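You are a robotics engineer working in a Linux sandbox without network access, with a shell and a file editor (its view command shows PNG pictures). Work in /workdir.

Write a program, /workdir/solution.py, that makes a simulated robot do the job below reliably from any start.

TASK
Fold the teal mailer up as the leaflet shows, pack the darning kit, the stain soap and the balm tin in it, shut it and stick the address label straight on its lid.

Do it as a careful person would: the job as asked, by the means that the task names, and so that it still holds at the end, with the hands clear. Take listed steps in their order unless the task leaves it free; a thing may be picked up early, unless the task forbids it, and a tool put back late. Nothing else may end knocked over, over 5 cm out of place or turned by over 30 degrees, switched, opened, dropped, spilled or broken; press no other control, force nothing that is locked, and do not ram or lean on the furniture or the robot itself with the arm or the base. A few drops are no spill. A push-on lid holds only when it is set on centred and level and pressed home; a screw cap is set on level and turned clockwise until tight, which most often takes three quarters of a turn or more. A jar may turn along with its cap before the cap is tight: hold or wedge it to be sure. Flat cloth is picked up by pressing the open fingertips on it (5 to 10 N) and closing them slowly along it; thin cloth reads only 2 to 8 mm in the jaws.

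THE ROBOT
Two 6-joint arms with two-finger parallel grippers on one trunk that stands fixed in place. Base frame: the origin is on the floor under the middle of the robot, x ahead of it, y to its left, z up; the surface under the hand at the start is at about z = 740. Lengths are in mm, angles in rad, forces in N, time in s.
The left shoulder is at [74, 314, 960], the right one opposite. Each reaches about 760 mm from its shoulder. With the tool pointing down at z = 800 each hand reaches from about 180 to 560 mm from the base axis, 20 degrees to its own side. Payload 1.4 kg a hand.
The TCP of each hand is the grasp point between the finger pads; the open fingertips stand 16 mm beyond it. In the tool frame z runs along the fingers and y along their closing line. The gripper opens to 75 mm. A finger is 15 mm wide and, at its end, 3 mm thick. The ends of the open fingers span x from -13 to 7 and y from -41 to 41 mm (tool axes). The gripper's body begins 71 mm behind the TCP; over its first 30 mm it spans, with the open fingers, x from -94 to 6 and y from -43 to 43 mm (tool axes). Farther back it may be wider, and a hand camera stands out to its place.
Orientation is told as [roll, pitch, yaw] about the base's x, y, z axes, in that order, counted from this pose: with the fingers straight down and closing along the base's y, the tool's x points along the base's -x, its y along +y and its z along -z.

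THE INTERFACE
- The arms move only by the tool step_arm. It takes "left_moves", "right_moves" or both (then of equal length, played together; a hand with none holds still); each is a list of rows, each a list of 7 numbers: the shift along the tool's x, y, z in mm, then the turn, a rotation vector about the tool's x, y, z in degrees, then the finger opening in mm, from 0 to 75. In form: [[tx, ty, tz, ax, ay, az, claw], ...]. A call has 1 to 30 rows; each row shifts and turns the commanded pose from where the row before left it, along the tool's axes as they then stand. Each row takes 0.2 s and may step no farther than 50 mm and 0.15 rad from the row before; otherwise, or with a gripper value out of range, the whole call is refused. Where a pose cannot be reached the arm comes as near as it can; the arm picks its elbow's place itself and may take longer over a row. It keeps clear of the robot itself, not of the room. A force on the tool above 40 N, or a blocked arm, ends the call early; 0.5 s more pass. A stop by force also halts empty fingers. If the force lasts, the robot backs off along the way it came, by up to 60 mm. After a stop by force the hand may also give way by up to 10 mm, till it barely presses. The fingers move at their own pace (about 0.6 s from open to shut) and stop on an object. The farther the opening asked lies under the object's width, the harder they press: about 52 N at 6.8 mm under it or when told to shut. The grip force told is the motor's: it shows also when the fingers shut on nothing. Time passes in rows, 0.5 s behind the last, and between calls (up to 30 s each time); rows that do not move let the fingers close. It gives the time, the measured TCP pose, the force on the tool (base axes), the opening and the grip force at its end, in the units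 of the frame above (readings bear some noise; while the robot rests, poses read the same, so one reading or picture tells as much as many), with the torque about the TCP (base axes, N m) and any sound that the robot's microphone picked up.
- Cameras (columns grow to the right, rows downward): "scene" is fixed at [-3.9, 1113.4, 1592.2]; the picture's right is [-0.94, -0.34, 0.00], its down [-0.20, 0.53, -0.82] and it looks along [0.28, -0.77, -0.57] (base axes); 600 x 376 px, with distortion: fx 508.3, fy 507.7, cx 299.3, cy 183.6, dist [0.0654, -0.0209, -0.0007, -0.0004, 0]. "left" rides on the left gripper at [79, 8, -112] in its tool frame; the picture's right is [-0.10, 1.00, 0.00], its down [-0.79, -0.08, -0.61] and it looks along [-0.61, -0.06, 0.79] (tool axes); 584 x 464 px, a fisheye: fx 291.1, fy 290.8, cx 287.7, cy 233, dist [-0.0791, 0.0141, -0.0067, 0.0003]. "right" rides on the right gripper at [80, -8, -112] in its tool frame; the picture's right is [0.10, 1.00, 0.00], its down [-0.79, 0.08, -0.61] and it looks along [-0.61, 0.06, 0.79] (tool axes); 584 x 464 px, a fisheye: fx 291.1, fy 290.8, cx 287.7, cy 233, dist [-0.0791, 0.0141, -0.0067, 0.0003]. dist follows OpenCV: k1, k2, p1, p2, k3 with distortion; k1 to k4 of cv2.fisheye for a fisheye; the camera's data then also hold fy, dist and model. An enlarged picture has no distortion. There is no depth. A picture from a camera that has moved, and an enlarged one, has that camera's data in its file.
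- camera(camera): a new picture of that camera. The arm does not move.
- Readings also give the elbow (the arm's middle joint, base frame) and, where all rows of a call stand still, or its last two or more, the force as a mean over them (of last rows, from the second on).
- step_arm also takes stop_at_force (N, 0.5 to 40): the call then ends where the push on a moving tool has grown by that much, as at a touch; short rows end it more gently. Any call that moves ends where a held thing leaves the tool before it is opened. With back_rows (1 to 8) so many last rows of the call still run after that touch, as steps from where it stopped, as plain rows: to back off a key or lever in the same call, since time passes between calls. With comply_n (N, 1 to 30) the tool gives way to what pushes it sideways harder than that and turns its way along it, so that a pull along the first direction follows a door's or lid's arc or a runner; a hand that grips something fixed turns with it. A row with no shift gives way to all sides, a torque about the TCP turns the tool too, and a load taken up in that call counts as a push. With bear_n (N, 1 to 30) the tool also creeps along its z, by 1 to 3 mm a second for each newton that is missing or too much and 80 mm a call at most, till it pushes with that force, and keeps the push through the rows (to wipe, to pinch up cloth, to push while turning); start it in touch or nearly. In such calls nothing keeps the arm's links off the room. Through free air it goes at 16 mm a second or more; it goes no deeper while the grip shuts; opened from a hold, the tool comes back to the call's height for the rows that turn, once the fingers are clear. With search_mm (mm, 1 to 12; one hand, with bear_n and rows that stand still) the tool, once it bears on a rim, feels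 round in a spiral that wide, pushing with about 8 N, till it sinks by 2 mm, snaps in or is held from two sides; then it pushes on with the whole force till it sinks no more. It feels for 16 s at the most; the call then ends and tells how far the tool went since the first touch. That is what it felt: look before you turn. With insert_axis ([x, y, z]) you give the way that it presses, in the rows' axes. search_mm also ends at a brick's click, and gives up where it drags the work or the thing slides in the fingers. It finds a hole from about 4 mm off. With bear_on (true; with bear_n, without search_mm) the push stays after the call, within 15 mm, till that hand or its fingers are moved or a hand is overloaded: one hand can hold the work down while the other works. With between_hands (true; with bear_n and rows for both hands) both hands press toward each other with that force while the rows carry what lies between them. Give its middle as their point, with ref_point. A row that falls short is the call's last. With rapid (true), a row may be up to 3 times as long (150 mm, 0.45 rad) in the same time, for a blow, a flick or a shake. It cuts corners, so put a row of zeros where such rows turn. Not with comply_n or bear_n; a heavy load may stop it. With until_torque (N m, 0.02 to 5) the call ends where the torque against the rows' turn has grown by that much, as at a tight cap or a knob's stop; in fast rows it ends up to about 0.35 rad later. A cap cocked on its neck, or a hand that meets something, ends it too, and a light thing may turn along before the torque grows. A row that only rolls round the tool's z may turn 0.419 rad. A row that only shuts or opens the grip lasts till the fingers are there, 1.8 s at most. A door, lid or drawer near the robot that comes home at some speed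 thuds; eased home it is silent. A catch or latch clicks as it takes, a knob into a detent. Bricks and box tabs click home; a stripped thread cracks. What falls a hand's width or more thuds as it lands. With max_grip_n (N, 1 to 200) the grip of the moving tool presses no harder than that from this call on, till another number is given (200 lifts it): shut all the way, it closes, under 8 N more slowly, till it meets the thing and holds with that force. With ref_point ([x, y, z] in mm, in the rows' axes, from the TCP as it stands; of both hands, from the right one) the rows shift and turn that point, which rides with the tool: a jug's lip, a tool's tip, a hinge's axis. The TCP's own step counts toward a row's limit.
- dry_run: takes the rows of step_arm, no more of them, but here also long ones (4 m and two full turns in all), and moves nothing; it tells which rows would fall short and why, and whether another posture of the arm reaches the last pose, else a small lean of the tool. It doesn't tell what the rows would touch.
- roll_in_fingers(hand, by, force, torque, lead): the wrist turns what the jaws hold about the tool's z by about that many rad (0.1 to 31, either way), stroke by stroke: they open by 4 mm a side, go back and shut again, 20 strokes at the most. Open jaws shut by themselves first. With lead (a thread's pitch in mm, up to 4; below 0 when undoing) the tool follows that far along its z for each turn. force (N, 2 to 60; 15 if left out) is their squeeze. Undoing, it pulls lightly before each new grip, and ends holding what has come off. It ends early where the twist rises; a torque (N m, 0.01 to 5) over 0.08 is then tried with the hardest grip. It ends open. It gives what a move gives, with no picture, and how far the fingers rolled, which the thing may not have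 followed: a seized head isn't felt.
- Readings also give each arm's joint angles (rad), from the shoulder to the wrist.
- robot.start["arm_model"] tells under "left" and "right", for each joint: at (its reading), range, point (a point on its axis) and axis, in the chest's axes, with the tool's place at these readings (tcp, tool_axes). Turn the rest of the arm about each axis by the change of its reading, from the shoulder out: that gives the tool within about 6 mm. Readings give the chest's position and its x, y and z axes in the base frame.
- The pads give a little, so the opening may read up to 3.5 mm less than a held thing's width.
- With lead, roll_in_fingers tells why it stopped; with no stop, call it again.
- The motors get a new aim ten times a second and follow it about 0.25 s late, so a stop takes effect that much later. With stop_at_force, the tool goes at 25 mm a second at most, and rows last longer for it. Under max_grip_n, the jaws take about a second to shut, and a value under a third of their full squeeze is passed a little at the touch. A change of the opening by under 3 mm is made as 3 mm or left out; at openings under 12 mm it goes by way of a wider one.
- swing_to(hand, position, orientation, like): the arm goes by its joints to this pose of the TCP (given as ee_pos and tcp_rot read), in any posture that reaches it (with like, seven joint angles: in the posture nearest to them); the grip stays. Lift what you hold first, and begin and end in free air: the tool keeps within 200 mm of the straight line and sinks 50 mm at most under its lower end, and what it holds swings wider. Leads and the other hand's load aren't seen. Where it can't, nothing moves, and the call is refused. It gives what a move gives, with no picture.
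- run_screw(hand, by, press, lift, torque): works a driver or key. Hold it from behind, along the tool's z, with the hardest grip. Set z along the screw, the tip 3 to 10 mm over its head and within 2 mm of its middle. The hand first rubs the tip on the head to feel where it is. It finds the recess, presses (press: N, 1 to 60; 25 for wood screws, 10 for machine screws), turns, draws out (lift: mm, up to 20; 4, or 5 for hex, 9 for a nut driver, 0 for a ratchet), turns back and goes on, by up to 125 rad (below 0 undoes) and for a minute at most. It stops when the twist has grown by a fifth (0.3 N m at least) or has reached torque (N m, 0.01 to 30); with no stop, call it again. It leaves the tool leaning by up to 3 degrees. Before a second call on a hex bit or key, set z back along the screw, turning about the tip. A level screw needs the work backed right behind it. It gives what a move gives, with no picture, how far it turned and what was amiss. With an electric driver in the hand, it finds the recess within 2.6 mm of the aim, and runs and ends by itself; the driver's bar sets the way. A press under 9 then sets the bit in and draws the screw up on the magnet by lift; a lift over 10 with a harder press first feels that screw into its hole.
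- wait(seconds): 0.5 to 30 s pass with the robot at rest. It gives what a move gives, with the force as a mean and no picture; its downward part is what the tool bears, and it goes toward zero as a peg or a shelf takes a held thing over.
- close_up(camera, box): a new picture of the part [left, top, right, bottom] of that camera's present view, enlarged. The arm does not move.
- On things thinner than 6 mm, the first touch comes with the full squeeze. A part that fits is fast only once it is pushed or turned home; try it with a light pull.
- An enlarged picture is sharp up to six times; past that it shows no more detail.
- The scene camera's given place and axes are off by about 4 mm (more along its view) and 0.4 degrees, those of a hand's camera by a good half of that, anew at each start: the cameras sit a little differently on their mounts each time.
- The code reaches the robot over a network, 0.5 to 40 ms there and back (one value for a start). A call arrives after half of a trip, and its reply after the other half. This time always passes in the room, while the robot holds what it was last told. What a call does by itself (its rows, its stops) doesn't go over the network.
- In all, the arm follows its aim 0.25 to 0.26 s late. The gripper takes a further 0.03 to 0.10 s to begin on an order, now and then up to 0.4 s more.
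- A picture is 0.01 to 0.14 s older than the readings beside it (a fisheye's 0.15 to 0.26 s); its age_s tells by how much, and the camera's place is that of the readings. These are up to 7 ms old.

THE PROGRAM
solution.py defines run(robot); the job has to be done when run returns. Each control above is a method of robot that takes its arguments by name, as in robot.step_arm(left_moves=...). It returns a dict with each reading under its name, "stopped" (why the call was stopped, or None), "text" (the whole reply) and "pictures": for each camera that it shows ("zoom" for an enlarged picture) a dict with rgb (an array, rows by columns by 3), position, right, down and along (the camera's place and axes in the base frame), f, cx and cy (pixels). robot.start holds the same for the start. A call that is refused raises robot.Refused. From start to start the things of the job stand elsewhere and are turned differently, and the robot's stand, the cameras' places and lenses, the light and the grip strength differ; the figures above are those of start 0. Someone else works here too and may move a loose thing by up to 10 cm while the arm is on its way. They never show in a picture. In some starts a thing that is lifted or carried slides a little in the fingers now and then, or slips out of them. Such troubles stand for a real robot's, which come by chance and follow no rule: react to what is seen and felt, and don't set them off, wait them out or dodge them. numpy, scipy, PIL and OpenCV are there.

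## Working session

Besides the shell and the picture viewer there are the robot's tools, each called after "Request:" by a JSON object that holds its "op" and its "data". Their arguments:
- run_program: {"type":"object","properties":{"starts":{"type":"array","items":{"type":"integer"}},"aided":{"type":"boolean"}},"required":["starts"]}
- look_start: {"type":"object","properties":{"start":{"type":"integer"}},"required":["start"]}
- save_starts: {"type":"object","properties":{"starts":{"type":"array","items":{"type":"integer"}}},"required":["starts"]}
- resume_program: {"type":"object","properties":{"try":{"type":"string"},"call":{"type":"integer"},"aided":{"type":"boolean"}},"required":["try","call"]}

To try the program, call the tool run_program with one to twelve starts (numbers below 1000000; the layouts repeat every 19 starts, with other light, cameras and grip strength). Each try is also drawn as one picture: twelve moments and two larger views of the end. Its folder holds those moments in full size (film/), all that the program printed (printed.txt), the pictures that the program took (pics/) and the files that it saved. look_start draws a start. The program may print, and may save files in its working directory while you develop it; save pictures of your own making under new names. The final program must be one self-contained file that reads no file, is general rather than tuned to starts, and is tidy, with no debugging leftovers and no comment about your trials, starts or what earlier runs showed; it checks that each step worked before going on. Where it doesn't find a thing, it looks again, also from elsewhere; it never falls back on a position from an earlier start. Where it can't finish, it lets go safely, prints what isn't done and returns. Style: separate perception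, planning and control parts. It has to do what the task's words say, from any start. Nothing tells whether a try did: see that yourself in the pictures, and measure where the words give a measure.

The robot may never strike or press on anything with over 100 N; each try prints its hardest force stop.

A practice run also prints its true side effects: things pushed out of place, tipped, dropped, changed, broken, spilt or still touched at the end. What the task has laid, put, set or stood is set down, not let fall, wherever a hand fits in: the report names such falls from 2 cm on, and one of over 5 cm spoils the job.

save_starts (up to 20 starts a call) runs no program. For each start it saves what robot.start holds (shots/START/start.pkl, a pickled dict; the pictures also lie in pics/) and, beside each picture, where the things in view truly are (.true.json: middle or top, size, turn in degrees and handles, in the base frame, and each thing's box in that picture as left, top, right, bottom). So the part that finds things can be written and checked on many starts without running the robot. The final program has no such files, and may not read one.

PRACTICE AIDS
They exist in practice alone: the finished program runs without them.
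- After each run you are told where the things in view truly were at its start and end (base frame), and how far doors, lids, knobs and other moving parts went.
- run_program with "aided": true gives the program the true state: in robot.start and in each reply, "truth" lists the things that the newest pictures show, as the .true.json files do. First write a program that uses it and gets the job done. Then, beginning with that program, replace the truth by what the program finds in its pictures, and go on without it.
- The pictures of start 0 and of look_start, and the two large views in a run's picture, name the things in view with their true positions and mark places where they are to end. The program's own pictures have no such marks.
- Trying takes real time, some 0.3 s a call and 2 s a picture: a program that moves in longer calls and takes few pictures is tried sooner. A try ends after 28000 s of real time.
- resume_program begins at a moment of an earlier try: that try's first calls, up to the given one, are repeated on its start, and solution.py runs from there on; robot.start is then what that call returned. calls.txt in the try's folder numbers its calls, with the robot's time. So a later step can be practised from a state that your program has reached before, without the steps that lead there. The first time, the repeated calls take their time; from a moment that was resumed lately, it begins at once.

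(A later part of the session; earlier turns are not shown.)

```bash
cd /workdir && cat src/plans.py
```

```text
import numpy as np
from geom import *
from mailer import *
from things import *


class Way:
    """A waypoint: the tool's true pose, its opening and the force it exerts; what is left out stays as it was."""

    def __init__(self, T=None, opening=None, push=None):
        self.T, self.opening, self.push = T, opening, None if push is None else np.array(push, float)

    def after(self, last):
        return Way(last.T if self.T is None else self.T, last.opening if self.opening is None else self.opening,
                   last.push if self.push is None else self.push)

    def toward(self, other, share):
        return Way(blend(self.T, other.T, share), self.opening + share * (other.opening - self.opening),
                   self.push + share * (other.push - self.push))


# Ways are laid out in the mailer's frame for a hand that works on its left side; placed() mirrors them for the right.
UPRIGHT = tool_axes(-EZ, -EX)
NO_PUSH = (0, 0, 0)


def placed(T, hand, ways):
    """Ways in the base frame, from ways in the frame T."""
    if isinstance(ways, Way):
        return placed(T, hand, [ways])[0]
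    S = np.diag([1.0, SIDE[hand], 1, 1])
    return [Way(None if w.T is None else T @ S @ w.T @ S, w.opening,
                None if w.push is None else T[:3, :3] @ S[:3, :3] @ w.push) for w in ways]


def tip_at(point, R, x=0.0, y=0.0, back=0.0):
    """The tool's pose that puts the point (x, y) of its fingertips' plane at a place, or so far back from it."""
    return pose(point, R) @ pose((-x, -y, -TIP - back))


def slanted(forward=0.0, inward=0.0, yaw=0.0):
    """The upright tool, turned by yaw and then with its fingers pointing forward and toward the mailer's middle."""
    return rot(EX, -inward) @ rot(EY, -forward) @ rot(EZ, -yaw) @ UPRIGHT


def on_panel(name, folds, x, y, under=0.0):
    """A point of the flat blank after folding; under is its distance from the card's middle on the outer side."""
    return apply(panel_pose(name, folds), (x, y, CARD / 2 - under))


def drag_ways(turn=30.0):
    """A fingertip goes down into the corner between the side flap and the back ear, pulls there, and leaves."""
    R = tool_axes((0.3, -0.05, -1), (-cosd(turn), sind(turn), 0))
    points = (84, 172, 60), (84, 172, 15), (84, 172, -6), (70, 163, -6), (62, 162, -6), (80, 170, 0), (90, 172, 50)
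    return [Way(tip_at(p, R), 0) for p in points]


def scoop_ways():
    """The outer finger pushes the wing's edge up by friction, turns its flat side under it and slides in."""
    def way(y, z, tilt, twist=0, yaw=10):
        R = rot(EZ, -yaw) @ rot(EX, -tilt) @ rot(EY, -twist) @ UPRIGHT
        return Way(tip_at((203, 150 + y, z), R, -6, 37.5), 75)
    return [way(18, 45, 12), way(13, 8, 12), way(13, -12, 12), way(-16, -10, 12),
            way(-16, 19, 12), way(-16, 19, 12, 32), way(-16, 19, 56, 32), way(-32, 12, 58, 10, -12)]


def backstop_ways():
    """A fingertip at the other wing's edge, which keeps the blank from sliding while it is scooped."""
    return [Way(tip_at((203, 150 + y, z), slanted(22, 5), 7, -3), 0)
            for y, z in ((18, 45), (13, 8), (13, -8), (-14, -6), (13, 5), (13, 45))]


def pin_base_ways(x=0.0):
    """A fingertip holds the base down, x behind its middle."""
    R = tool_axes((0.12, -0.05, -1), (0.24 - x / 130, 0.97, 0))
    return [Way(tip_at((x, 58, z), R), 0, (0, 0, -force)) for z, force in ((45, 0), (12, 0), (2, 0), (2, 18))]


def raise_lid_way(angle, back=0.0):
    """The outer finger under the lid, with lid and back wall at an angle."""
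    turn, slope = np.interp(angle, (30, 90), (-12, 28)), np.interp(angle, (0, 70, 100), (32, 10, 0))
    y, depth = (np.interp(angle, (10, 20), pair) for pair in ((115, 76), (32, 14)))
    R = rot(EZ, -turn) @ rot(EX, slope - 90) @ UPRIGHT
    point = (np.interp(angle, (10, 60), (197, 194)), y, -1.5 - depth * np.tan(np.radians(slope)))
    return Way(panel_pose('back', {'back': angle}) @ tip_at(point, R, 0, 17.5, back), 35)


LID_GRIP = tip_at((194, 76, 0), rot(EZ, -33) @ rot(EX, -90) @ UPRIGHT)


def lid_way(back, lid=0.0, grip=LID_GRIP, tilt=0.0, opening=0.0, push=NO_PUSH):
    """The lid pinched from the side; tilt rocks the mailer backward, so that its front comes off the table."""
    return Way(rocked(tilt) @ panel_pose('lid', {'back': back, 'lid': lid}) @ grip, opening, push)


def rocked(tilt):
    return hinge((112, 0, 0), EY, tilt)


def press_back_way(angle, under=0.0, force=0.0):
    """A fingertip on the outside of the back wall, which leans in over the base."""
    R = tool_axes((0.05, -0.21, -1), (-0.82, 0.57, 0))
    return Way(tip_at(on_panel('back', {'back': angle}, 120, 40, under + 1.5), R), 0, (-0.25 * force, 0, -force))


def front_way(angle, slope=0.0, opening=0.0, back=0.0, push=NO_PUSH):
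    """The front wall pinched near one end."""
    R = rot(EY, slope) @ tool_axes((cosd(30), -sind(30), 0), EY)
    return Way(panel_pose('front', {'front': angle}) @ tip_at((-94, 66, CARD / 2), R, back=back), opening, push)


def ear_way(wall, angle, reach=42.0, z=14.0, off=7.0):
    """A fingertip on the outside of an ear of the upright front or back wall."""
    if wall == 'front':
        s, R = -1, tool_axes((0.176, -0.839, -1), (-0.94, 0.342, 0))
    else:
        yaw, forward, inward = (np.interp(angle, (35, 90, 110, 130, 150, 165), values) for values in (
            (0, 42, 52, 54, 60, 72), (15, 21, 24, 38, 48, 48), (52, 46, 48, 52, 50, 43)))
        s, R = 1, rot(EY, -forward) @ slanted(0, inward, -yaw)
    point = (s * (64 - reach * sind(angle) + off * cosd(angle)), 100 + reach * cosd(angle) + off * sind(angle), z)
    return Way(tip_at(point, R), 0)


def ear_ways(wall):
    """The ways to an ear, through its fold (far beyond square, since it springs back) and away again."""
    if wall == 'front':
        approach = [ear_way(wall, -45, 90, 90), ear_way(wall, -45, 75, 30), ear_way(wall, -45, 54)]
        fold = [ear_way(wall, a) for a in (-10, 20, 50, 75, 100, 125, 145, 165)]
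    else:
        round_it = [Way(tip_at(p, slanted(15, 52)), 0)
                    for p in ((60, 230, 60), (138, 190, 25), (135, 135, 12), (100, 138, 12), (72, 143, 12))]
        approach = round_it[:3]
        fold = round_it[3:] + [ear_way(wall, a, z=12 if a < 40 else 14) for a in (15, 35, 50, 75, 100, 125, 145, 162)]
    away = [ear_way(wall, a) for a in (135, 110, 85)] + [ear_way(wall, 70, off=15), ear_way(wall, 70, 60, 70, 70)]
    return approach, fold, away


def flap_point(outer, inner, reach, under):
    """A point on the outside of the inner wall; inner is the sum of the two creases on the wall's top."""
    folds = {'left outer': outer, 'left top': inner / 2, 'left inner': inner / 2}
    return on_panel('left inner', folds, 0, 178 + reach, under + 1.5)


def flap_push(angle, force):
    return 0, -force * sind(angle), force * cosd(angle)


def under_flap_ways(hand):
    """The outer finger goes under the side flap, while the other hand tips the mailer."""
    R, (x, low) = rot(EZ, 15) @ slanted(10, 52), ((-28, 12) if hand == 'left' else (-10, 33))
    return [Way(tip_at(p, R, 0, 37.5), 75) for p in ((x, 270, 100), (x, 262, low), (x, 225, low), (-14, 198, 33))]


def raise_flap_ways():
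    """The ways that break the outer wall's crease, and those that lead away."""
    def way(outer, tilt, x, reach, forward, force):
        R = rot(EY, -forward) @ slanted(0, tilt)
        return Way(tip_at(flap_point(outer, 0, reach, 2) + (x, 0, 0), R, 0, 37.5), 75, flap_push(outer, force))
    return ([way(22, 55, -12, 27, 10, 2), way(36, 55, -14, 25, 12, 3), way(55, 44, -22, 30, 24, 2),
             way(72, 32, -25, 35, 24, 2), way(92, 24, -25, 35, 24, 2)],
            [way(70, 35, -25, 40, 24, 0), way(45, 48, -25, 45, 24, 0), way(36, 50, -25, 110, 10, 0)])


def roll_ways(outer=34.0):
    """The inner finger rolls the flap over the ears, till the jaws straddle the double wall."""
    def way(outer, inner, tilt, opening, force, reach, under=3, forward=22):
        point = flap_point(outer, inner, reach, under) + (-20, 0, 0)
        return Way(tip_at(point, slanted(forward, tilt), 0, -opening / 2), opening, flap_push(outer + inner, force))
    return [way(outer, 0, 42, 0, 0, 95, forward=15), way(outer + 2, 0, 42, 0, 0, 42, forward=15),
            way(55, 0, 36, 20, 2, 42, forward=20), way(75, 0, 25, 50, 2, 44), way(92, 0, 15, 75, 2, 45),
            way(92, 30, 8, 75, 4, 45), way(92, 65, 0, 75, 4, 45), way(92, 100, -7, 75, 4, 45, 1),
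            way(91, 130, -7, 66, 3, 48, 0), way(90, 156, -3, 36, 2, 48, 0)]


def wall_way(z, opening=None, push=NO_PUSH, x=-20.0, y=99.5, forward=22.0):
    """The jaws over the double side wall."""
    return Way(tip_at((x, y, z), slanted(forward)), opening, push)


def wall_top_way(z, force=0.0):
    """A fingertip across the inner edge of the double wall's top."""
    return Way(tip_at((-5, 95.5, z), slanted(22, 8, -55)), 0, (0, 0, -force))


def wall_hold_way(z=35.0, opening=None):
    return wall_way(z, opening, x=-22, forward=27)


def tuck_twist_way(lid, tuck, lean, opening=10.0, back=0.0):
    """The tuck flap between the fingers, whose tips lie at its crease."""
    point = on_panel('tuck', {'back': 90, 'lid': lid, 'tuck': tuck}, 257, 30)
    return Way(tip_at(point, rot(EY, -lean) @ rot(EX, -30) @ tool_axes(-EZ, EY), back=back), opening)


def tuck_twist_ways():
    way = tuck_twist_way
    return ([way(0, 0, 10, 40, 70), way(0, 0, 10, 40), way(0, 0, 8, 14)],
            [way(-3, 20, 28), way(-6, 50, 54), way(-10, 75, 75), way(-12, 95, 93)],
            [way(-5, 70, 68), way(0, 50, 52, 30), way(0, 50, 52, 30, 85)])


def wing_twist_way(angle, lead=0.0, opening=10.0, back=0.0):
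    """The wing between the fingers, whose tips lie at its crease."""
    T, pitch = panel_pose('left wing', {'back': 90, 'left wing': angle}), np.interp(angle, (0, 70), (30, 17))
    R = T[:3, :3] @ rot(EX, lead) @ tool_axes((-sind(pitch), -cosd(pitch), 0), -EX)
    return Way(tip_at(apply(T, (198.5, 102, CARD / 2)), R, back=back), opening)


def wing_twist_ways():
    """The ways in, through the twist and out."""
    way = wing_twist_way
    return ([way(0, 0, 45, 80), way(0, 0, 45)], [way(0), way(20, 6), way(55, 6), way(90, 7)],
            [way(50), way(48, 0, 30), way(48, 0, 30, 80)])


def wing_back_ways():
    """From the grip on the lid, the jaws bend the wing back out of the side flap's way, and leave."""
    way = wing_twist_way
    return [lid_way(88, opening=12), way(0), way(-28, -7), way(-8), way(-6, 0, 40), way(-6, 0, 40, 80)]


def wing_way(lid, wing, opening, force=0.0, down=0.0, under=3.0, back=0.0):
    """One finger on the outside of the wing and the other behind the lid; shut, they lay the wing on the lid."""
    folds = {'back': 90, 'lid': lid, 'left wing': wing}
    L, low = panel_pose('lid', folds)[:3, :3], np.clip(lid / 55, 0, 1)
    pitch = 24 + 21 * low
    R = rot(EY, 3) @ L @ rot(EX, -10 * low) @ tool_axes((-sind(pitch), -cosd(pitch), 0), EX)
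    point = on_panel('left wing', folds, 216.5, 92 + np.interp(wing, (130, 178), (40, 34)), under)
    push = (0, panel_pose('left wing', folds)[1, 2] * force, -down)
    return Way(tip_at(point, R, 0, np.sign(R[:, 1] @ L[:, 2]) * opening / 2, back), opening, push)


def wing_fold_ways(wing=48.0):
    return ([wing_way(3, wing - 3, 50, under=15, back=45), wing_way(3, wing - 3, 50, under=15), wing_way(3, wing, 50, under=10)],
            [wing_way(3, *w) for w in ((65, 58, 1.5), (90, 60, 3), (110, 56, 4), (130, 42, 4), (155, 22, 2), (178, 0, 0))])


def wing_release_ways(lid):
    return [wing_way(lid, *w) for w in ((155, 24), (130, 46), (100, 62), (80, 62))] + [wing_way(lid, 80, 62, back=60)]


def lower_lid_way(lid, inward, down):
    way = wing_way(lid, 178, 0, down=down)
    return Way(way.T, 0, way.push - inward * vec(cosd(lid), 0, sind(lid)))


def across_lid(lean):
    return rot(EY, -lean) @ rot(EX, -22) @ tool_axes(-EZ, EY)


def knee_way(lid, tuck, opening, lean, force=0.0, down=0.0, up=0.0):
    """One finger on the outside of the tuck flap and the other behind the lid."""
    folds, R = {'back': 90, 'lid': lid, 'tuck': tuck}, across_lid(lean)
    push = panel_pose('tuck', folds)[:3, 2] * force - down * EZ
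    return Way(tip_at(on_panel('tuck', folds, 295, 25, 3) + up * EZ, R, 0, -np.sign(R[0, 1]) * opening / 2), opening, push)


def knee_grip_way(lid, tuck=114.0, down=4.0, along=62.0):
    """The jaws across the corner between the tuck flap and the lid, with the rear finger so far along the lid."""
    folds = {'back': 90, 'lid': lid, 'tuck': tuck}
    span = on_panel('tuck', folds, 295, 0, 3) - on_panel('lid', folds, 132.5 + along, 0, 3)
    return knee_way(lid, tuck, np.linalg.norm(span), -np.degrees(np.arctan2(span[2], -span[0])), down=down)


def knee_ways(lid, tuck):
    """The ways to the tuck flap of the half lowered lid, those that fold it, and those that lead it into the box."""
    return ([knee_way(lid, tuck, 72, 0, up=up) for up in (50, 8)],
            [knee_way(lid, *w) for w in ((55, 72, 0, 2), (75, 75, 0, 3.5), (95, 75, -2, 5), (110, 72, -5, 5.5))],
            [knee_grip_way(a) for a in (lid, 52, 60, 68)])


def press_lid_way(lid, opening=0.0, force=0.0, under=3.0, lean=10.0, along=100.0):
    """The rear finger on the lid, so far along it."""
    R = across_lid(lean)
    point = on_panel('lid', {'back': 90, 'lid': lid}, 132.5 + along, 25, under)
    return Way(tip_at(point, R, 0, np.sign(R[0, 1]) * opening / 2), opening, (0, 0, -force))


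def lid_down_ways():
    """The front finger lets the tuck flap go, while the rear one pushes the lid on down."""
    return [press_lid_way(lid, 75, force, under, lean, 62) for lid, force, under, lean in (
        (73, 6, 3, 4), (82, 9, 3, -6), (90, 13, 3, -10), (90, 0, 3, -10), (90, 0, 50, -5))]


LID_TOP = 70.0
# In the order of packing: where the item is set down in the box, and the hand's leans that fit in there.
PACKING = {'darning kit': (pose((0, 30, CARD)), (27, 23, 32)),
           'stain soap': (pose((0, -26, CARD)), (27, 23, 32)),
           'balm tin': (pose((8, -4, CARD + 4), rot(EZ, -70) @ rot(EX, 10)), (20, 16, 25))}
CLEAR_OF_WINGS = 76.0


def item_way(lean, z, opening=None, yaw=0.0):
    """The jaws across an item, in the item's frame, with the item z above its place."""
    return Way(tip_at((0, 0, z + 3 + 7 * abs(sind(lean))), rot(EZ, yaw) @ slanted(lean)), opening)


def shove_ways(y, width):
    """The shut fingertips go down beside an item that lies at y in the box, and push it toward its wall."""
    start, end = abs(y) - width / 2 - 15, CLEAR_OF_WINGS - width - 4
    points = (start, 90), (start, 30), (start, CARD + 2), (end, CARD + 2), (end - 10, 12), (end - 14, 90)
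    return [Way(tip_at((3, np.sign(y) * p, z), slanted(27)), 0) for p, z in points]


def rake_ways(size, lean):
    """The parted fingertips go down behind an item and draw it nearer; x runs away from the arm."""
    points = (size + 22, 60), (size + 22, 6), (size - 95, 6), (size - 75, 50)
    return [Way(tip_at((x, 0, z), slanted(lean)), 26) for x, z in points]


LABEL_BITE = 14.0
LAY_PITCH = 40.0
LABEL_ON_LID = pose((2, 0, LID_TOP - 1))


def label_way(grip, inside, z, opening=None):
    """The fingertips so far inside the label's near end, in the label's frame; grip is (pitch, turn, camera's side)."""
    pitch, turn, side = grip
    R = rot(EY, pitch) @ rot(EZ, turn) @ tool_axes(EX, side * EY)
    return Way(tip_at((inside - LABEL[0] / 2, 0, z), R), opening)


def pick_label_ways(grip):
    """The ways to the label, those on which the shutting jaws bend its end up, and those that peel it off."""
    bent = 30 - LABEL_BITE
    return ([label_way(grip, -30, 45, 30), label_way(grip, -15, 0, 30), label_way(grip, 15, 0, 30)],
            [label_way(grip, 30 - bent * cosd(grip[0]), bent * sind(grip[0]) - 2, 6), Way(opening=0)],
            [label_way(grip, inside, z) for inside, z in ((24, 25), (32, 48), (25, 90))])


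def lay_label_ways(grip):
    """The label's far end meets the lid first; the held end then comes down in an arc about it."""
    grip, free = (LAY_PITCH, *grip[1:]), LABEL[0] - LABEL_BITE
    arc = [label_way(grip, LABEL[0] - np.sqrt(free ** 2 - min(z, 53) ** 2) + 2, z) for z in (90, 60, 48, 36, 22, 9)]
    return arc, [label_way(grip, LABEL_BITE, 9, 10), label_way(grip, -12, 8), label_way(grip, -14, 45)]


def show_label_way(grip):
    """The label hangs over the middle of the lid."""
    return label_way((LAY_PITCH, *grip[1:]), 22, 88)


def held_label(grip):
    """A well held label's axes at the fingertips, in the tool's frame."""
    return inv(label_way((0, *grip[1:]), LABEL[0] / 2, 0).T)


def hold_label_way(z, force=0.0):
    """A fingertip on the label's far end, clear of the hand that lays it."""
    return Way(tip_at((30, 8, z), rot(EX, -35) @ slanted(-10, 0, -90)), 0, (0, 0, -force))


def smooth_label_way(x, y, z, force=0.0):
    return Way(tip_at((x, y, z), slanted(12, 12)), 0, (0, 0, -force))
```

```bash
cd /workdir && cat src/worker.py src/arms.py
```

```text
import numpy as np
from geom import *
from mailer import *
from arms import *
from body import *
from outline import *
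from things import *
from eyes import *
from room import *
from plans import *
from stages import *

LYING = (8, 8, 1, 0.2, 0.2, 4)
SHOVED = (50, 50, 1, 0.2, 0.2, 15)
TIPPED = (10, 10, 6, 3, 6, 4)


class Worker:
    """Gets about and looks round."""

    def __init__(self, robot):
        self.mover = Mover(robot)
        self.eyes = Eyes(robot, self.mover)
        self.room = Room()
        self.places, self.stage = {}, None

    def router(self, hand, opening=None, margin=0.0):
        other = self.mover[OTHER[hand]]
        opening = self.mover[hand].opening if opening is None else opening
        return Router(self.mover[hand], opening, taken_up(other, other.q, other.command_q, other.width),
                      [(T, half + margin) for T, half in self.room.blocks()])

    def travel(self, hand, goal, opening=None, rest=0, margin=0.0):
        """Takes the hand through free air to a pose or a posture; margin makes room for what it holds."""
        arm = self.mover[hand]
        if goal.shape == (4, 4):
            seed = arm.posture(goal)
            if seed is None or arm.chain.margin(seed) < 0:
                raise Trouble(f'the {hand} hand cannot reach {np.round(goal[:3, 3])}')
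            goal = arm.joints_for(goal, seed)[0]
        widest = max(arm.opening, opening or 0)
        for attempt in range(3):
            router = self.router(hand, widest, margin)
            try:
                return self.mover.swing(hand, router.route(arm.command_q, goal, 15 * attempt), opening, rest)
            except Stopped:
                if attempt == 2:
                    raise

    def rest(self, hand):
        """Takes the hand up and out of the way."""
        self.travel(hand, pose((270, SIDE[hand] * 400, TABLE + 230), DOWN))

    def at(self, hand, ways):
        return placed(self.room.mailer.T, hand, ways)

    def follow(self, hand, ways, **options):
        """Straight through ways that are given in the mailer's frame."""
        self.mover.go(hand, self.at(hand, ways), **options)

    def reach(self, hand, ways, **options):
        """Through free air to the first of the ways in the mailer's frame, then straight through the others."""
        self.travel(hand, self.at(hand, ways[0]).T, ways[0].opening)
        self.follow(hand, ways[1:] or ways, **options)

    def back_off(self, hand, opening, distance):
        """Stops pushing, opens the jaws and draws the hand back along its fingers."""
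        self.mover.go(hand, [Way(push=NO_PUSH), Way(opening=opening), self.mover[hand].aim @ pose((0, 0, -distance))])

    def pinch(self, hand, least, most):
        """Shuts the jaws; tells whether they hold something of the expected thickness."""
        self.mover.go(hand, Way(opening=0), rest=3)
        return least < self.mover[hand].width < most

    def expect(self, folds=None, T=None):
        self.room.mailer = self.room.mailer.changed(T, folds)

    def fold(self, name):
        return self.room.mailer.folds[name]

    def view_from(self, hand, target, distances, slopes, near=None, shun=(), size=45.0):
        """A picture of the target from a free posture, near the given one and away from the shunned eyes."""
        router = self.router(hand)
        near = self.mover[hand].q if near is None else near
        points = (vantage_points(router, target, distances, slopes, size=size)
                  or vantage_points(router, target, distances, slopes, 1800, 1, size)
                  or vantage_points(router, target, (200, 480), (25, 90), 900, size=size))
        points.sort(key=lambda p: router.distance(p[0], near) + sum(3 * max(0, 160 - np.linalg.norm(p[1] - e)) for e in shun))
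        for q, _ in points[:3]:
            try:
                self.travel(hand, q, rest=2)
                return self.eyes.take(hand)
            except Trouble:
                continue
        raise Trouble(f'the {hand} hand finds no place to look from')

    def accept(self, fit, spread):
        T = fit.mailer.T
        self.room.mailer = fit.mailer if spread is TIPPED else fit.mailer.changed(pose(T[:3, 3], rot(EZ, heading(T))))
        return fit

    def inspect(self, hand, loose=None, near=None, spread=LYING, target=(0, 0, 50), slopes=(35, 80)):
        """Finds the mailer anew, with the loose folds, from near a way that the hand is about to take."""
        guess, views, loose = self.room.mailer, [], loose or {}
        if spread is not TIPPED:
            guess = guess.changed(levelled(guess.T))
        near = None if near is None else self.mover[hand].posture(self.at(hand, near).T)
        for attempt in range(4):
            far = 70 * (attempt > 1)
            views.append(self.view_from(hand, apply(guess.T, target), (260 + far, 340 + far), slopes, near,
                                        [view.pose[:3, 3] for view in views]))
            fit = fit_mailer(views, guess, spread, loose)
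            if fit.support < 0.7 and spread is not TIPPED:
                fit = max(fit, fit_mailer(views, guess, SHOVED, loose), key=lambda f: f.support)
            if fit.support > 0.8 - 0.06 * attempt and fit.doubt[[0, 1, 5]].max() < 1 + 0.2 * attempt:
                return self.accept(fit, spread)
        raise Trouble('the mailer does not look as it should')

    def approach(self, starts, loose=None, margin=0.0):
        """Takes the hands to where their ways start, and makes sure from there that the free mailer has not moved."""
        first = next(iter(starts))
        for attempt in range(4):
            for hand in reversed(starts):
                self.travel(hand, self.at(hand, starts[hand]).T, starts[hand].opening, 2 * (hand == first), margin)
            fit = Fit([self.eyes.take(first)], self.room.mailer, (3, 3, 1, 0.2, 0.2, 1.5), loose or {}, reach=12.0)
            if fit.support > 0.6 - 0.1 * attempt:
                return self.accept(fit, LYING)
            self.inspect(first, loose, starts[first])
        raise Trouble('the mailer does not stay where it is')
import re
import numpy as np
from geom import *
from plans import *

SHORTFALL = re.compile(r'(left|right) hand out of reach.*?row (\d+).*?short by ([\d.]+) mm and ([\d.]+) rad')


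class Stopped(Trouble):
    """The robot has ended a move early."""


class Arm:
    """One arm: its readings, its commanded pose, and the calibration between read and true poses.

    The calibration holds six joint offsets (degrees), the shift and turn of the arm's foot and
    the shift and turn of the camera on its mount (mm, degrees).
    """
    SAG = np.radians([0, 0.08, 0.12, 0.3, 0, 0])
    STIFFNESS = vec(80, 80, 80, 10, 10, 10)

    def __init__(self, name, start):
        self.name = name
        self.chain = Chain(start['arm_model'][name], np.array(start['chest position']))
        self.calibration = np.zeros(18)
        self.update(start)
        self.set_command(self.read)
        self.opening, self.in_doubt = self.width, False

    def update(self, reply):
        n = self.name
        self.read = pose(reply[n + '_ee_pos'], from_rpy(reply[n + '_tcp_rot']))
        self.q = self.chain.ik(self.read, np.array(reply[n + '_joint angles'])[Chain.USED], 4)[0]
        self.joints, self.width = reply[n + '_joint angles'], reply[n + '_gripper_width']
        self.grip = reply[n + '_grasp_force']

    def sag(self, q):
        """How far the joints give beyond their readings under the arm's own weight."""
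        T, P, A = self.chain.frames(q)
        weights = [(12, (P[1] + P[2]) / 2), (10, (P[2] + P[3]) / 2), (4.5, (P[3] + P[4]) / 2),
                   (4, P[5]), (7, apply(T, (-40, 0, -100)))]
        torque = np.zeros(6)
        for j in (1, 2, 3):
            for w, c in weights[j - 1:]:
                torque[j] += w * (A[j][1] * (c - P[j])[0] - A[j][0] * (c - P[j])[1]) / 1000
        return self.SAG * torque

    def foot(self, c):
        p = self.chain.point[0]
        R = exp_rot(np.radians(c[9:12]))
        return pose(p - R @ p + c[6:9], R)

    def true_at(self, q, calibration=None, sag=None):
        c = self.calibration if calibration is None else calibration
        return self.foot(c) @ self.chain.fk(q + np.radians(c[:6]) + (self.sag(q) if sag is None else sag))

    def joints_for(self, T, seed):
        """Motor angles near the seed that put the tool truly at T, and what is left of the error."""
        c = self.calibration
        offset = np.radians(c[:6])
        q, error = self.chain.ik(inv(self.foot(c)) @ T, seed + offset)
        return q - offset - self.sag(q), error

    def posture(self, T):
        """Motor angles for T, without the sag or the limits; None where it is too far."""
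        q = self.chain.solve(inv(self.foot(self.calibration)) @ T)
        return None if q is None else q - np.radians(self.calibration[:6])

    @property
    def pose(self):
        return self.true_at(self.q)

    def lead(self, q, push):
        """How far the motors' aim has to lead for the fingertips to exert a force."""
        T, J = self.chain.jacobian(q)
        return J.T @ np.r_[push, np.cross(TIP * T[:3, 2], push)] / 1000 / self.STIFFNESS

    def set_command(self, T):
        self.command, self.command_q = T, self.chain.ik(T, self.q)[0]
        self.push, self.aim = np.zeros(3), self.true_at(self.command_q)

    def settle(self, command, q, way):
        self.command, self.command_q = command, q
        self.aim, self.opening, self.push = way.T, way.opening, way.push

    def calibrate(self, calibration):
        self.calibration = calibration
        self.set_command(self.command)


def nearest_on_path(poses, T):
    between = [blend(A, B, s) for A, B in zip(poses, poses[1:]) for s in np.linspace(0, 1, 9)]
    return min(between, key=lambda P: np.hypot(*gap(P, T)))


class Mover:
    """Moves the hands along true poses in the base frame."""

    def __init__(self, robot):
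        self.robot = robot
        self.arms = {h: Arm(h, robot.start) for h in SIDE}
        self.time = robot.start['time_s']
        self.clicks = 0

    def __getitem__(self, hand):
        return self.arms[hand]

    def take(self, reply):
        self.time = reply['time_s']
        self.clicks += sum(line.count('click') for line in reply['text'].split('\n') if line.startswith('heard'))
        for arm in self.arms.values():
            arm.update(reply)
        return reply

    def wait(self, seconds):
        self.take(self.robot.wait(seconds=float(np.clip(seconds, 0.5, 30))))

    def state(self, hand):
        arm = self[hand]
        return Way(arm.aim, arm.opening, arm.push)

    def rows_through(self, paths, speed, turn):
        """Rows of (motor angles, waypoint) through the waypoints, of which each hand has equally many."""
        rows = {h: [] for h in paths}
        at = {h: self.state(h) for h in paths}
        q = {h: self[h].command_q for h in paths}
        for ways in zip(*paths.values()):
            to = {h: (way if isinstance(way, Way) else Way(way)).after(at[h]) for h, way in zip(paths, ways)}
            seconds = max(max(*(gap(at[h].T, to[h].T) / vec(speed, turn)), abs(to[h].opening - at[h].opening) / 70,
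                              np.linalg.norm(to[h].push - at[h].push) / 20) for h in paths)
            n = max(1, int(np.ceil(seconds * 5 - 0.01)))
            for h in paths:
                a, b, arm = at[h], to[h], self[h]
                for s in np.arange(1, n + 1) / n:
                    way = a.toward(b, s)
                    q[h], error = arm.joints_for(way.T, q[h])
                    if error > 10 or arm.chain.margin(q[h]) < -0.12:
                        raise Trouble(f'the {h} hand cannot reach {np.round(way.T[:3, 3])}')
                    led = q[h] + arm.lead(q[h], way.push)
                    rows[h].append((np.clip(led, *(arm.chain.range + (0.03, -0.03)).T), way))
            at = to
        return rows

    def refined(self, rows):
        """The rows, with those split that step farther than the robot allows."""
        out = {h: [] for h in rows}
        last = {h: self[h].command_q for h in rows}
        for row in zip(*rows.values()):
            row = dict(zip(rows, row))
            n = 1 + int(max(max(gap(self[h].chain.fk(last[h]), self[h].chain.fk(q)) / vec(46, 8.2))
                            for h, (q, _) in row.items()))
            for h, (q, way) in row.items():
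                out[h] += [(last[h] + (q - last[h]) * (i + 1) / n, way) for i in range(n)]
                last[h] = q
        return out

    def send(self, rows, options):
        """One call of up to 30 rows; gives the reply and the poses that were asked for."""
        poses = {h: [self[h].command] + [self[h].chain.fk(q) for q, _ in r] for h, r in rows.items()}
        moves = {}
        for h, P in poses.items():
            steps = [inv(A) @ B for A, B in zip(P, P[1:])]
            moves[h + '_moves'] = [[*np.round(D[:3, 3], 4).tolist(), *np.round(np.degrees(rotvec(D[:3, :3])), 4).tolist(),
                                    round(float(np.clip(way.opening, 0, 75)), 1)] for D, (_, way) in zip(steps, rows[h])]
        return self.take(self.robot.step_arm(**moves, **options)), poses

    def fall_short(self, rows, poses, shortfalls):
        """Notes where the robot has left the aims, when it has cut a row short and dropped the rest; gives that row."""
        row = min(int(row) for _, row, _, _ in shortfalls)
        missing = {hand: vec(float(mm), np.degrees(float(rad))) for hand, _, mm, rad in shortfalls}
        for h, P in poses.items():
            arm, step = self[h], np.array(gap(P[row - 1], P[row]))
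            share = 1 - np.clip(missing.get(h, np.zeros(2)) @ step / (step @ step + 1e-9), 0, 1)
            (q, before), (_, after) = ([(arm.command_q, self.state(h))] + rows[h])[row - 1:row + 1]
            command = blend(P[row - 1], P[row], share)
            arm.settle(command, arm.chain.ik(command, q)[0], before.toward(after, share))
            arm.in_doubt |= h in missing
        return row

    def play(self, rows, rest=0, slack=6.0, **options):
        """Sends the rows; tells whether all of them ran. It goes on where a held thing has left or a row fell short by slack."""
        rows = {h: r + r[-1:] * rest for h, r in rows.items()}
        resumed = 0
        while len(next(iter(rows.values()))):
            rows = self.refined(rows)
            reply, poses = self.send({h: r[:30] for h, r in rows.items()}, options)
            stopped, shortfalls = reply['stopped'] or '', SHORTFALL.findall(reply['text'])
            idle = {h: (self[h].command_q, self.state(h)) for h in SIDE if h not in rows}
            if 'now the measured' in stopped:
                for arm in self.arms.values():
                    arm.set_command(arm.read)
                if 'left the tool' not in stopped or resumed > 3:
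                    if idle:
                        self.play({h: [row] for h, row in idle.items()})
                    return False
                done = int(re.search(r'row (\d+)', stopped).group(1))
                rows.update({h: [row] * len(next(iter(rows.values()))) for h, row in idle.items()})
            elif shortfalls:
                done = self.fall_short(rows, poses, shortfalls)
                if resumed > 15 or any(max(float(mm), 90 * float(rad)) > slack for _, _, mm, rad in shortfalls):
                    return False
                if done >= len(next(iter(rows.values()))) - rest:
                    rows = {h: [(self[h].command_q, r[-1][1])] * max(rest, 1) for h, r in rows.items()}
                    done = 0
            elif stopped or 'out of reach' in reply['text']:
                for h, P in poses.items():
                    self[h].set_command(nearest_on_path(P, self[h].read))
                    self[h].in_doubt = True
                return False
            else:
                for h, r in rows.items():
                    self[h].settle(poses[h][-1], *r[:30][-1])
                rows = {h: r[30:] for h, r in rows.items()}
                continue
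            resumed += 1
            rows = {h: r[min(done, len(r) - 1):] for h, r in rows.items()}
        return True

    def move(self, paths, speed=150, turn=36, rest=0, **options):
        """Straight lines through each hand's waypoints, at speed (mm/s) and turn (degrees/s) at the most."""
        paths = {h: p if isinstance(p, list) else [p] for h, p in paths.items()}
        if not self.play(self.rows_through(paths, speed, turn), rest, 35, **options):
            raise Stopped(f'the {" and ".join(paths)} hand was stopped on its way')

    def go(self, hand, path, **options):
        self.move({hand: path}, **options)

    def press(self, hand, force, rest=2):
        """Bears down with that force, or with as much of it as the robot allows."""
        self.play(self.rows_through({hand: [Way(push=(0, 0, -force))]}, 60, 20), rest)

    def swing(self, hand, postures, opening=None, rest=0):
        """Goes by the joints through the postures."""
        arm, rows = self[hand], []
        opening = arm.opening if opening is None else opening
        for a, b in zip([arm.command_q] + postures, postures):
            P = arm.chain.fk(np.linspace(a, b, 11))
            n = 1 + int((np.array([gap(A, B) for A, B in zip(P, P[1:])]) * 10 / (40, 7.8)).max())
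            rows += [(q, Way(arm.true_at(q), opening, np.zeros(3))) for q in np.linspace(a, b, n + 1)[1:]]
        if not self.play({hand: rows}, rest):
            raise Stopped(f'the {hand} arm was stopped on its way')
        if arm.in_doubt:
            self.confirm_aim(arm)

    def confirm_aim(self, arm):
        """Tells the robot an arm's aim outright, since rows only add to an aim that it may have changed."""
        try:
            self.take(self.robot.swing_to(hand=arm.name, position=arm.command[:3, 3].tolist(), like=list(arm.joints),
                                          orientation=[float(a) for a in to_rpy(arm.command[:3, :3])]))
            arm.in_doubt = False
        except self.robot.Refused:
            pass
```

```bash
cd /workdir && cat src/closing.py src/packing.py src/labelling.py src/job.py
```

```text
import numpy as np
from folding import *


class Closer(Folder):
    """Folds the lid's flaps and shuts the box."""

    def against(self, holder, ways, share, axes=(1, 1, 0)):
        """The holding hand's answer to the pushes of the working hand's ways."""
        return [Way(push=self.mover[holder].push - share * way.push * axes) for way in ways]

    def on_lid(self, hand, ways):
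        """Ways in the base frame, from ways that are laid out for an upright lid."""
        lean = panel_pose('lid', {'back': 90, 'lid': self.fold('lid')}) @ inv(panel_pose('lid', {'back': 90}))
        return placed(self.room.mailer.T @ lean, hand, ways)

    def inspect_lid(self, hand, loose, near):
        if hand == 'right':
            self.inspect_held(hand, {'lid': 6} | loose, near, (30, 0, 100))
        else:
            self.inspect(hand, {'lid': 6} | loose, near, target=(30, 0, 100))

    def twist(self, hand, name, ways, rest_angle):
        """Breaks a flap's crease by turning the jaws about it, which leaves the lid nearly unloaded."""
        ways_in, twist, ways_out = ways
        self.inspect_lid(hand, {name: 4}, ways_in[0])
        for attempt in range(3):
            self.travel(hand, self.on_lid(hand, ways_in[0]).T, ways_in[0].opening)
            self.mover.go(hand, self.on_lid(hand, ways_in[1:]), rest=1)
            self.follow(hand, twist, rest=2)
            self.mover.wait(1)
            self.follow(hand, ways_out)
            self.expect({name: rest_angle})
            self.inspect_lid(hand, {name: 20}, ways_out[-1])
            if self.fold(name) > 30:
                return
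        raise Trouble(f'the {name} cannot be creased')

    def crease_tuck(self):
        self.hold_wall()
        self.carry('left', 'tuck', 22)
        self.twist('right', 'tuck', tuck_twist_ways(), 45)
        self.rest('right')
        self.carry('left', 'shut', 18)

    def fold_wing(self, hand):
        """Creases a wing and lays it on the lid, where the jaws then hold both."""
        holder, name = OTHER[hand], f'{hand} wing'
        self.twist(hand, name, wing_twist_ways(), 48)
        for attempt in range(3):
            near, fold = wing_fold_ways(min(self.fold(name), 65))
            self.reach(hand, near, rest=1)
            fold = self.at(hand, fold)
            self.mover.move({hand: fold, holder: self.against(holder, fold, 0.7)}, speed=60, rest=3)
            if 4 < self.mover[hand].width < 16:
                self.expect({name: 172, 'lid': 3})
                return
            self.follow(hand, wing_release_ways(3), speed=70)
            self.inspect_lid(hand, {name: 30}, near[0])
        raise Trouble(f'the {name} cannot be folded')

    def fold_wings(self):
        self.fold_wing('right')
        self.follow('left', [Way(push=NO_PUSH), Way(opening=40), wall_hold_way(90)])
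        self.mover.go('right', Way(push=(0, 0, -4)))
        self.fold_wing('left')
        self.mover.wait(8)
        self.follow('left', wing_release_ways(3), speed=70)
        self.expect({'left wing': 100})

    def shut_lid(self):
        """The right hand lowers the lid halfway; the left one folds the tuck flap under, leads it in and presses."""
        self.rest('left')
        self.follow('right', [lower_lid_way(3, 0, 7)] + [lower_lid_way(a, 2, 7) for a in (15, 30, 46)], turn=20, rest=2)
        self.expect({'lid': 44})
        self.inspect('left', {'lid': 6, 'tuck': 8}, knee_ways(44, 42)[0][0], target=(0, 0, 100))
        lid = self.fold('lid')
        near, fold, lower = knee_ways(lid, min(self.fold('tuck'), 52))
        self.reach('left', near, rest=1)
        fold = self.at('left', fold)
        self.mover.move({'left': fold, 'right': self.against('right', fold, 0.8, 1)}, speed=50, rest=2)
        self.mover.move({'left': self.at('left', lower[0]), 'right': Way(push=(0, 0, -2))}, speed=50, rest=3)
        self.follow('right', wing_release_ways(lid), speed=70)
        self.follow('left', lower[1:], speed=40, turn=20, rest=1)
        self.follow('left', lid_down_ways(), speed=50, turn=25, rest=1)
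        self.expect({'lid': 90, 'tuck': 90, 'left wing': 90, 'right wing': 90})
        self.rest('right')
        self.press_lid()

    def press_lid(self):
        self.inspect('left', {'lid': 15}, press_lid_way(90, under=40))
        if self.fold('lid') < 70:
            raise Trouble('the tuck flap has not gone into the box')
        self.reach('left', [press_lid_way(90, under=under) for under in (45, 12, -3)], speed=60, rest=1)
        self.mover.go('left', Way(push=(0, 0, -9)), rest=3)
        self.mover.wait(10)
        self.follow('left', [Way(push=NO_PUSH), press_lid_way(90, under=60)])
        self.expect({'lid': 90})
import numpy as np
from survey import *
from folding import *

ANY_LEAN = (20, 0, 35, 48, -15)


class Packer(Surveyor, Folder):
    """Handles the three items, with the left hand."""

    def obstacles(self, name):
        flat = self.fold('back') < 20
        return self.room.fixed() + self.room.loose(name) + ([] if flat else self.room.mailer.blocks())

    def grip_for(self, name, leans):
        return best_grip(self.mover.arms, name, self.room.items[name], leans, self.obstacles(name))

    def look_at_item(self, name, view=None):
        """Updates an item's pose from the given view, else from above it, else by a search; gives how far off it was."""
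        before = self.room.items[name]
        T, misfit = (None, np.inf) if view is None else fit_solid([view], name, before)
        if misfit > 3:
            T, misfit = fit_solid([self.view_from('left', before[:3, 3], (260, 360), (50, 90))], name, before)
        T = T if misfit < 4 else self.search('left', name)
        turn = 0 if name == 'balm tin' else wrap(heading(T) - heading(before), 180)
        self.room.items[name] = pose(T[:3, 3], rot(EZ, heading(before) + turn))
        return np.hypot(*gap(before, self.room.items[name]))

    def holds(self, name):
        return -7 < self.mover['left'].width - ITEMS[name][1] < 5

    def take(self, name, leans):
        """Picks an item up; gives the hand's lean, or None where none of the leans will do."""
        wide = ITEMS[name][1] + 22
        for attempt in range(6):
            grip = self.grip_for(name, leans)
            if grip is None:
                return None
            lean, yaw = grip
            self.travel('left', self.room.items[name] @ item_way(lean, 65, yaw=yaw).T, wide, rest=2)
            above = self.mover['left'].aim
            if self.look_at_item(name, self.eyes.take('left')) > 12 or self.mover['left'].aim is not above:
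                continue
            down = placed(self.room.items[name], 'left', [item_way(lean, z, yaw=yaw) for z in (30, 0)])
            self.mover.go('left', down, speed=80, rest=1)
            self.mover.go('left', Way(opening=0), rest=6, max_grip_n=14)
            self.mover.go('left', [down[0], above], speed=80, rest=1)
            if self.holds(name):
                del self.room.items[name]
                return lean
            self.mover.go('left', [down[1], Way(opening=wide), above], speed=80)
        raise Trouble(f'the {name} cannot be picked up')

    def still_holds(self, name):
        """Where the item has slipped out of the jaws, finds it again."""
        if self.holds(name):
            return True
        self.mover.go('left', Way(opening=60))
        self.room.items[name] = self.search('left', name)
        return False

    def put(self, name, lean, T, height):
        """Sets the held item down at T from above, and lifts the jaws off it; tells whether it got there."""
        self.mover.go('left', T @ item_way(lean, height).T, rest=1)
        if not self.still_holds(name):
            return False
        self.mover.go('left', placed(T, 'left', [item_way(lean, 20), item_way(lean, -2)]), speed=60, rest=2)
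        self.mover.go('left', Way(opening=ITEMS[name][1] + 9), rest=2)
        self.mover.go('left', placed(T, 'left', [item_way(lean, 24), item_way(lean, height)]), speed=60)
        self.room.items[name] = levelled(T)
        return True

    def rake(self, name):
        """Draws an item that lies too far off nearer."""
        T, arms = self.room.items[name], self.mover.arms
        out = (T[:3, 3] - arms['left'].chain.point[0]) * (1, 1, 0)
        options = []
        for turn, size in ((0, ITEMS[name][0]), (90, ITEMS[name][1]), (180, ITEMS[name][0]), (270, ITEMS[name][1])):
            frame = T @ pose(R=rot(EZ, turn))
            if frame[:3, 0] @ unit(out) > 0.5:
                options += [placed(frame, 'left', rake_ways(size / 2, lean)) for lean in (36, 44, 52)]
        blocks = self.room.fixed()
        ways = max(options, key=lambda ways: min(room_for(arms, 'left', ways, blocks), 12))
        if np.linalg.norm(out) < 400 or room_for(arms, 'left', ways, blocks) < 0:
            raise Trouble(f'the {name} is out of reach')
        self.travel('left', ways[0].T, ways[0].opening)
        self.mover.go('left', ways[1:], speed=60)
        self.room.items[name] = shifted(T, ways[2].T[:3, 3] - ways[1].T[:3, 3])
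        self.look_at_item(name)

    def park(self, name, busy):
        """Lays an item on a free spot, clear of the busy balls, from where it is easy to pack."""
        for attempt in range(5):
            lean = self.take(name, ANY_LEAN)
            if lean is None:
                self.rake(name)
                continue
            spot = parking_spot(self.mover.arms, self.room, name, lean, busy)
            self.travel('left', spot @ item_way(lean, 50).T, margin=20)
            if self.put(name, lean, spot, 50):
                return
        raise Trouble(f'the {name} cannot be moved aside')

    def make_room(self):
        """Plans where the mailer lies for each stage, and moves the items that would be in the way or hard to pack."""
        self.places, busy = plan_places(self.mover.arms, self.room)
        for name in sorted(ITEMS, key=lambda name: self.grip_for(name, ANY_LEAN) is None):
            if self.room.distance(name, busy) < 12 or self.grip_for(name, PACKING[name][1]) is None:
                self.park(name, busy)
        self.mover.go('left', Way(), max_grip_n=200)

    def in_box(self, name):
        """Where an item lies in the box; None while it is outside."""
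        place = apply(inv(self.room.mailer.T), self.room.items[name][:3, 3])
        return place if (np.abs(place[:2]) < (62, 94)).all() else None

    def look_into_box(self):
        """Finds the box anew, and the items that should be in it."""
        packed, before = [name for name in self.room.items if self.in_box(name) is not None], self.room.mailer.T
        views = self.inspect('left', {'lid': 4}, slopes=(70, 88)).views
        for name in packed:
            expected = self.room.mailer.T @ inv(before) @ self.room.items[name]
            T, misfit = fit_solid(views, name, expected, 70, partly=True)
            self.room.items[name] = T if misfit < 8 else self.search('left', name)

    def shove_aside(self, name):
        """Pushes a packed item toward its wall, as far as the lid's wing allows."""
        width = ITEMS[name][1]
        for attempt in range(2):
            place = self.in_box(name)
            if place is None or not 10 < abs(place[1]) < CLEAR_OF_WINGS - width / 2 - 5:
                return
            ways = shove_ways(place[1], width)
            self.reach('left', ways[:2])
            self.follow('left', ways[2:4], speed=40, rest=2)
            self.follow('left', ways[4:], speed=80)
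            self.room.items[name] = self.room.mailer.T @ pose((0, np.sign(place[1]) * (CLEAR_OF_WINGS - width / 2), CARD))
            self.look_into_box()

    def place_in_box(self, name):
        """Where to set an item down; the tin goes in the middle between the other two."""
        spot = PACKING[name][0]
        if name == 'balm tin' and all(self.in_box(other) is not None for other in list(PACKING)[:2]):
            edges = [y - np.sign(y) * ITEMS[other][1] / 2 for other in list(PACKING)[:2] for y in [self.in_box(other)[1]]]
            spot = shifted(spot, (0, np.clip(np.mean(edges), -14, 8) - spot[1, 3], 0))
        return spot

    def pack_item(self, name):
        for attempt in range(6):
            if self.in_box(name) is not None:
                return
            lean = self.take(name, PACKING[name][1])
            if lean is None:
                self.park(name, STAGES['pack'].balls(self.mover.arms, self.room.mailer.T))
                continue
            spot = self.place_in_box(name)
            self.approach({'left': Way(shifted(spot @ item_way(lean, 100).T, (-10, 90, 0)))}, {'lid': 4}, margin=20)
            if self.put(name, lean, self.room.mailer.T @ spot, 90):
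                self.look_into_box()
        raise Trouble(f'the {name} cannot be packed')

    def pack(self):
        self.rest('right')
        self.carry('left', 'pack', 2)
        self.follow('left', [Way(push=NO_PUSH), Way(opening=40)])
        self.follow('left', wall_hold_way(105))
        self.look_into_box()
        for name in PACKING:
            self.pack_item(name)
            if name != 'balm tin':
                self.shove_aside(name)
        self.room.items.clear()
        self.mover.go('left', Way(), max_grip_n=200)
import numpy as np
from survey import *


class Labeller(Surveyor):
    """Takes the address label off its feeder with the right hand and sticks it on the lid."""

    def find_label(self):
        room = self.room
        T, misfit = fit_solid([self.view_from('right', room.label[:3, 3], (240, 360), (55, 90))], 'label', room.label)
        room.place_label(T if misfit < 3 else self.search('right', 'label'))

    def pick_label(self):
        """Pinches the end of the label that juts out and peels it off; gives the grip."""
        for attempt in range(4):
            self.find_label()
            grip = best_label_grip(self.mover.arms, self.room)
            near, pinch, lift = (placed(self.room.label, 'left', ways) for ways in pick_label_ways(grip))
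            self.travel('right', near[0].T, near[0].opening, rest=2)
            T, misfit = fit_solid([self.eyes.take('right')], 'label', self.room.label, partly=True)
            if misfit < 4 and gap(T, self.room.label)[0] < 10 or attempt == 3:
                break
        self.mover.go('right', near[1:], speed=60, rest=2)
        self.mover.go('right', pinch, speed=15, rest=4)
        self.mover.go('right', lift, speed=50)
        return grip

    def lid_frame(self):
        return self.room.mailer.T @ LABEL_ON_LID

    def label_in_hand(self, grip):
        """How far the label is shifted and turned from its proper place in the jaws; None where it is not there."""
        views, seen = [], False
        for attempt in range(3):
            self.travel('right', self.lid_frame() @ show_label_way(grip).T, rest=2, margin=15)
            expected = self.mover['right'].pose @ held_label(grip)
            views.append(self.view_from('left', apply(self.lid_frame(), (0, 0, 55)), (210, 320), (74, 90),
                                        shun=[view.pose[:3, 3] for view in views], size=12))
            fit = fit_mailer(views[-1:], self.room.mailer, LYING, {})
            if fit.support < 0.5:
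                self.inspect('left')
                continue
            self.accept(fit, LYING)
            T, misfit = fit_on_lid(views[-1], self.lid_frame(), hanging_label(LABEL_BITE), expected, (5, 10, 2, 1, 3, 10))
            seen |= T is not None
            if misfit < 1.2 + 0.4 * attempt:
                error = inv(expected) @ T
                return pose((*error[:2, 3], 0), rot(EZ, heading(error)))
        return np.eye(4) if seen else None

    def stick_label(self):
        for attempt in range(3):
            self.rest('left')
            grip = self.pick_label()
            error = self.label_in_hand(grip)
            if error is not None:
                break
        else:
            raise Trouble('the label cannot be picked up')
        self.room.label = None
        lid = self.lid_frame()
        arc, away = (placed(lid, 'left', ways) for ways in lay_label_ways(grip))
        correction = held_label(grip) @ inv(error) @ inv(held_label(grip))
        arc, away = ([Way(way.T @ correction, way.opening) for way in ways] for ways in (arc, away))
        self.travel('left', lid @ shifted(hold_label_way(60).T, (20, 40, 0)), 0)
        self.mover.go('right', arc[0], speed=80)
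        self.mover.go('right', arc[1:], speed=40, rest=2)
        self.mover.go('left', placed(lid, 'left', [hold_label_way(30), hold_label_way(3), hold_label_way(0, 4)]), speed=60, rest=2)
        self.mover.go('right', away[0], rest=2)
        self.mover.go('right', away[1:], speed=40)
        self.mover.go('left', placed(lid, 'left', [hold_label_way(0), hold_label_way(40)]), speed=60)
        self.rest('right')

    def smooth_label(self):
        """Presses the label on all over, and looks how it lies."""
        lid = self.lid_frame()
        self.travel('left', lid @ smooth_label_way(30, 0, 45).T, 0)
        for x, y in ((30, -15), (30, 15), (0, 15), (0, -15), (-30, -15), (-30, 15)):
            self.mover.go('left', placed(lid, 'left', [smooth_label_way(x, y, 22), smooth_label_way(x, y, 0, 6)]), speed=60, rest=3)
            self.mover.go('left', placed(lid, 'left', [smooth_label_way(x, y, 0), smooth_label_way(x, y, 22)]), speed=60)
        view = self.inspect('left', slopes=(60, 88)).views[-1]
        lid = self.lid_frame()
        T, misfit = fit_on_lid(view, lid, corners_of('label'), lid, (30, 30, 2, 0, 0, 30))
        self.rest('left')
        if misfit > 4 or abs(heading(inv(lid) @ T)) > 8:
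            raise Trouble('the label does not lie straight on the lid')
from functools import partial
from packing import *
from closing import *
from labelling import *


class Job(Packer, Closer, Labeller):
    def steps(self):
        def side(hand):
            return [partial(step, hand) for step in (self.fold_ears, self.raise_flap, self.roll_wall, self.lock_wall)]
        return [self.survey, self.make_room, self.drag_blank, self.grip_lid, self.crease_back_wall, self.raise_front_wall,
                *side('left'), self.change_hands, *side('right'), self.pack, self.crease_tuck, self.fold_wings, self.shut_lid,
                self.stick_label, self.smooth_label]


def run(robot):
    job = Job(robot)
    for step in job.steps():
        step()
```

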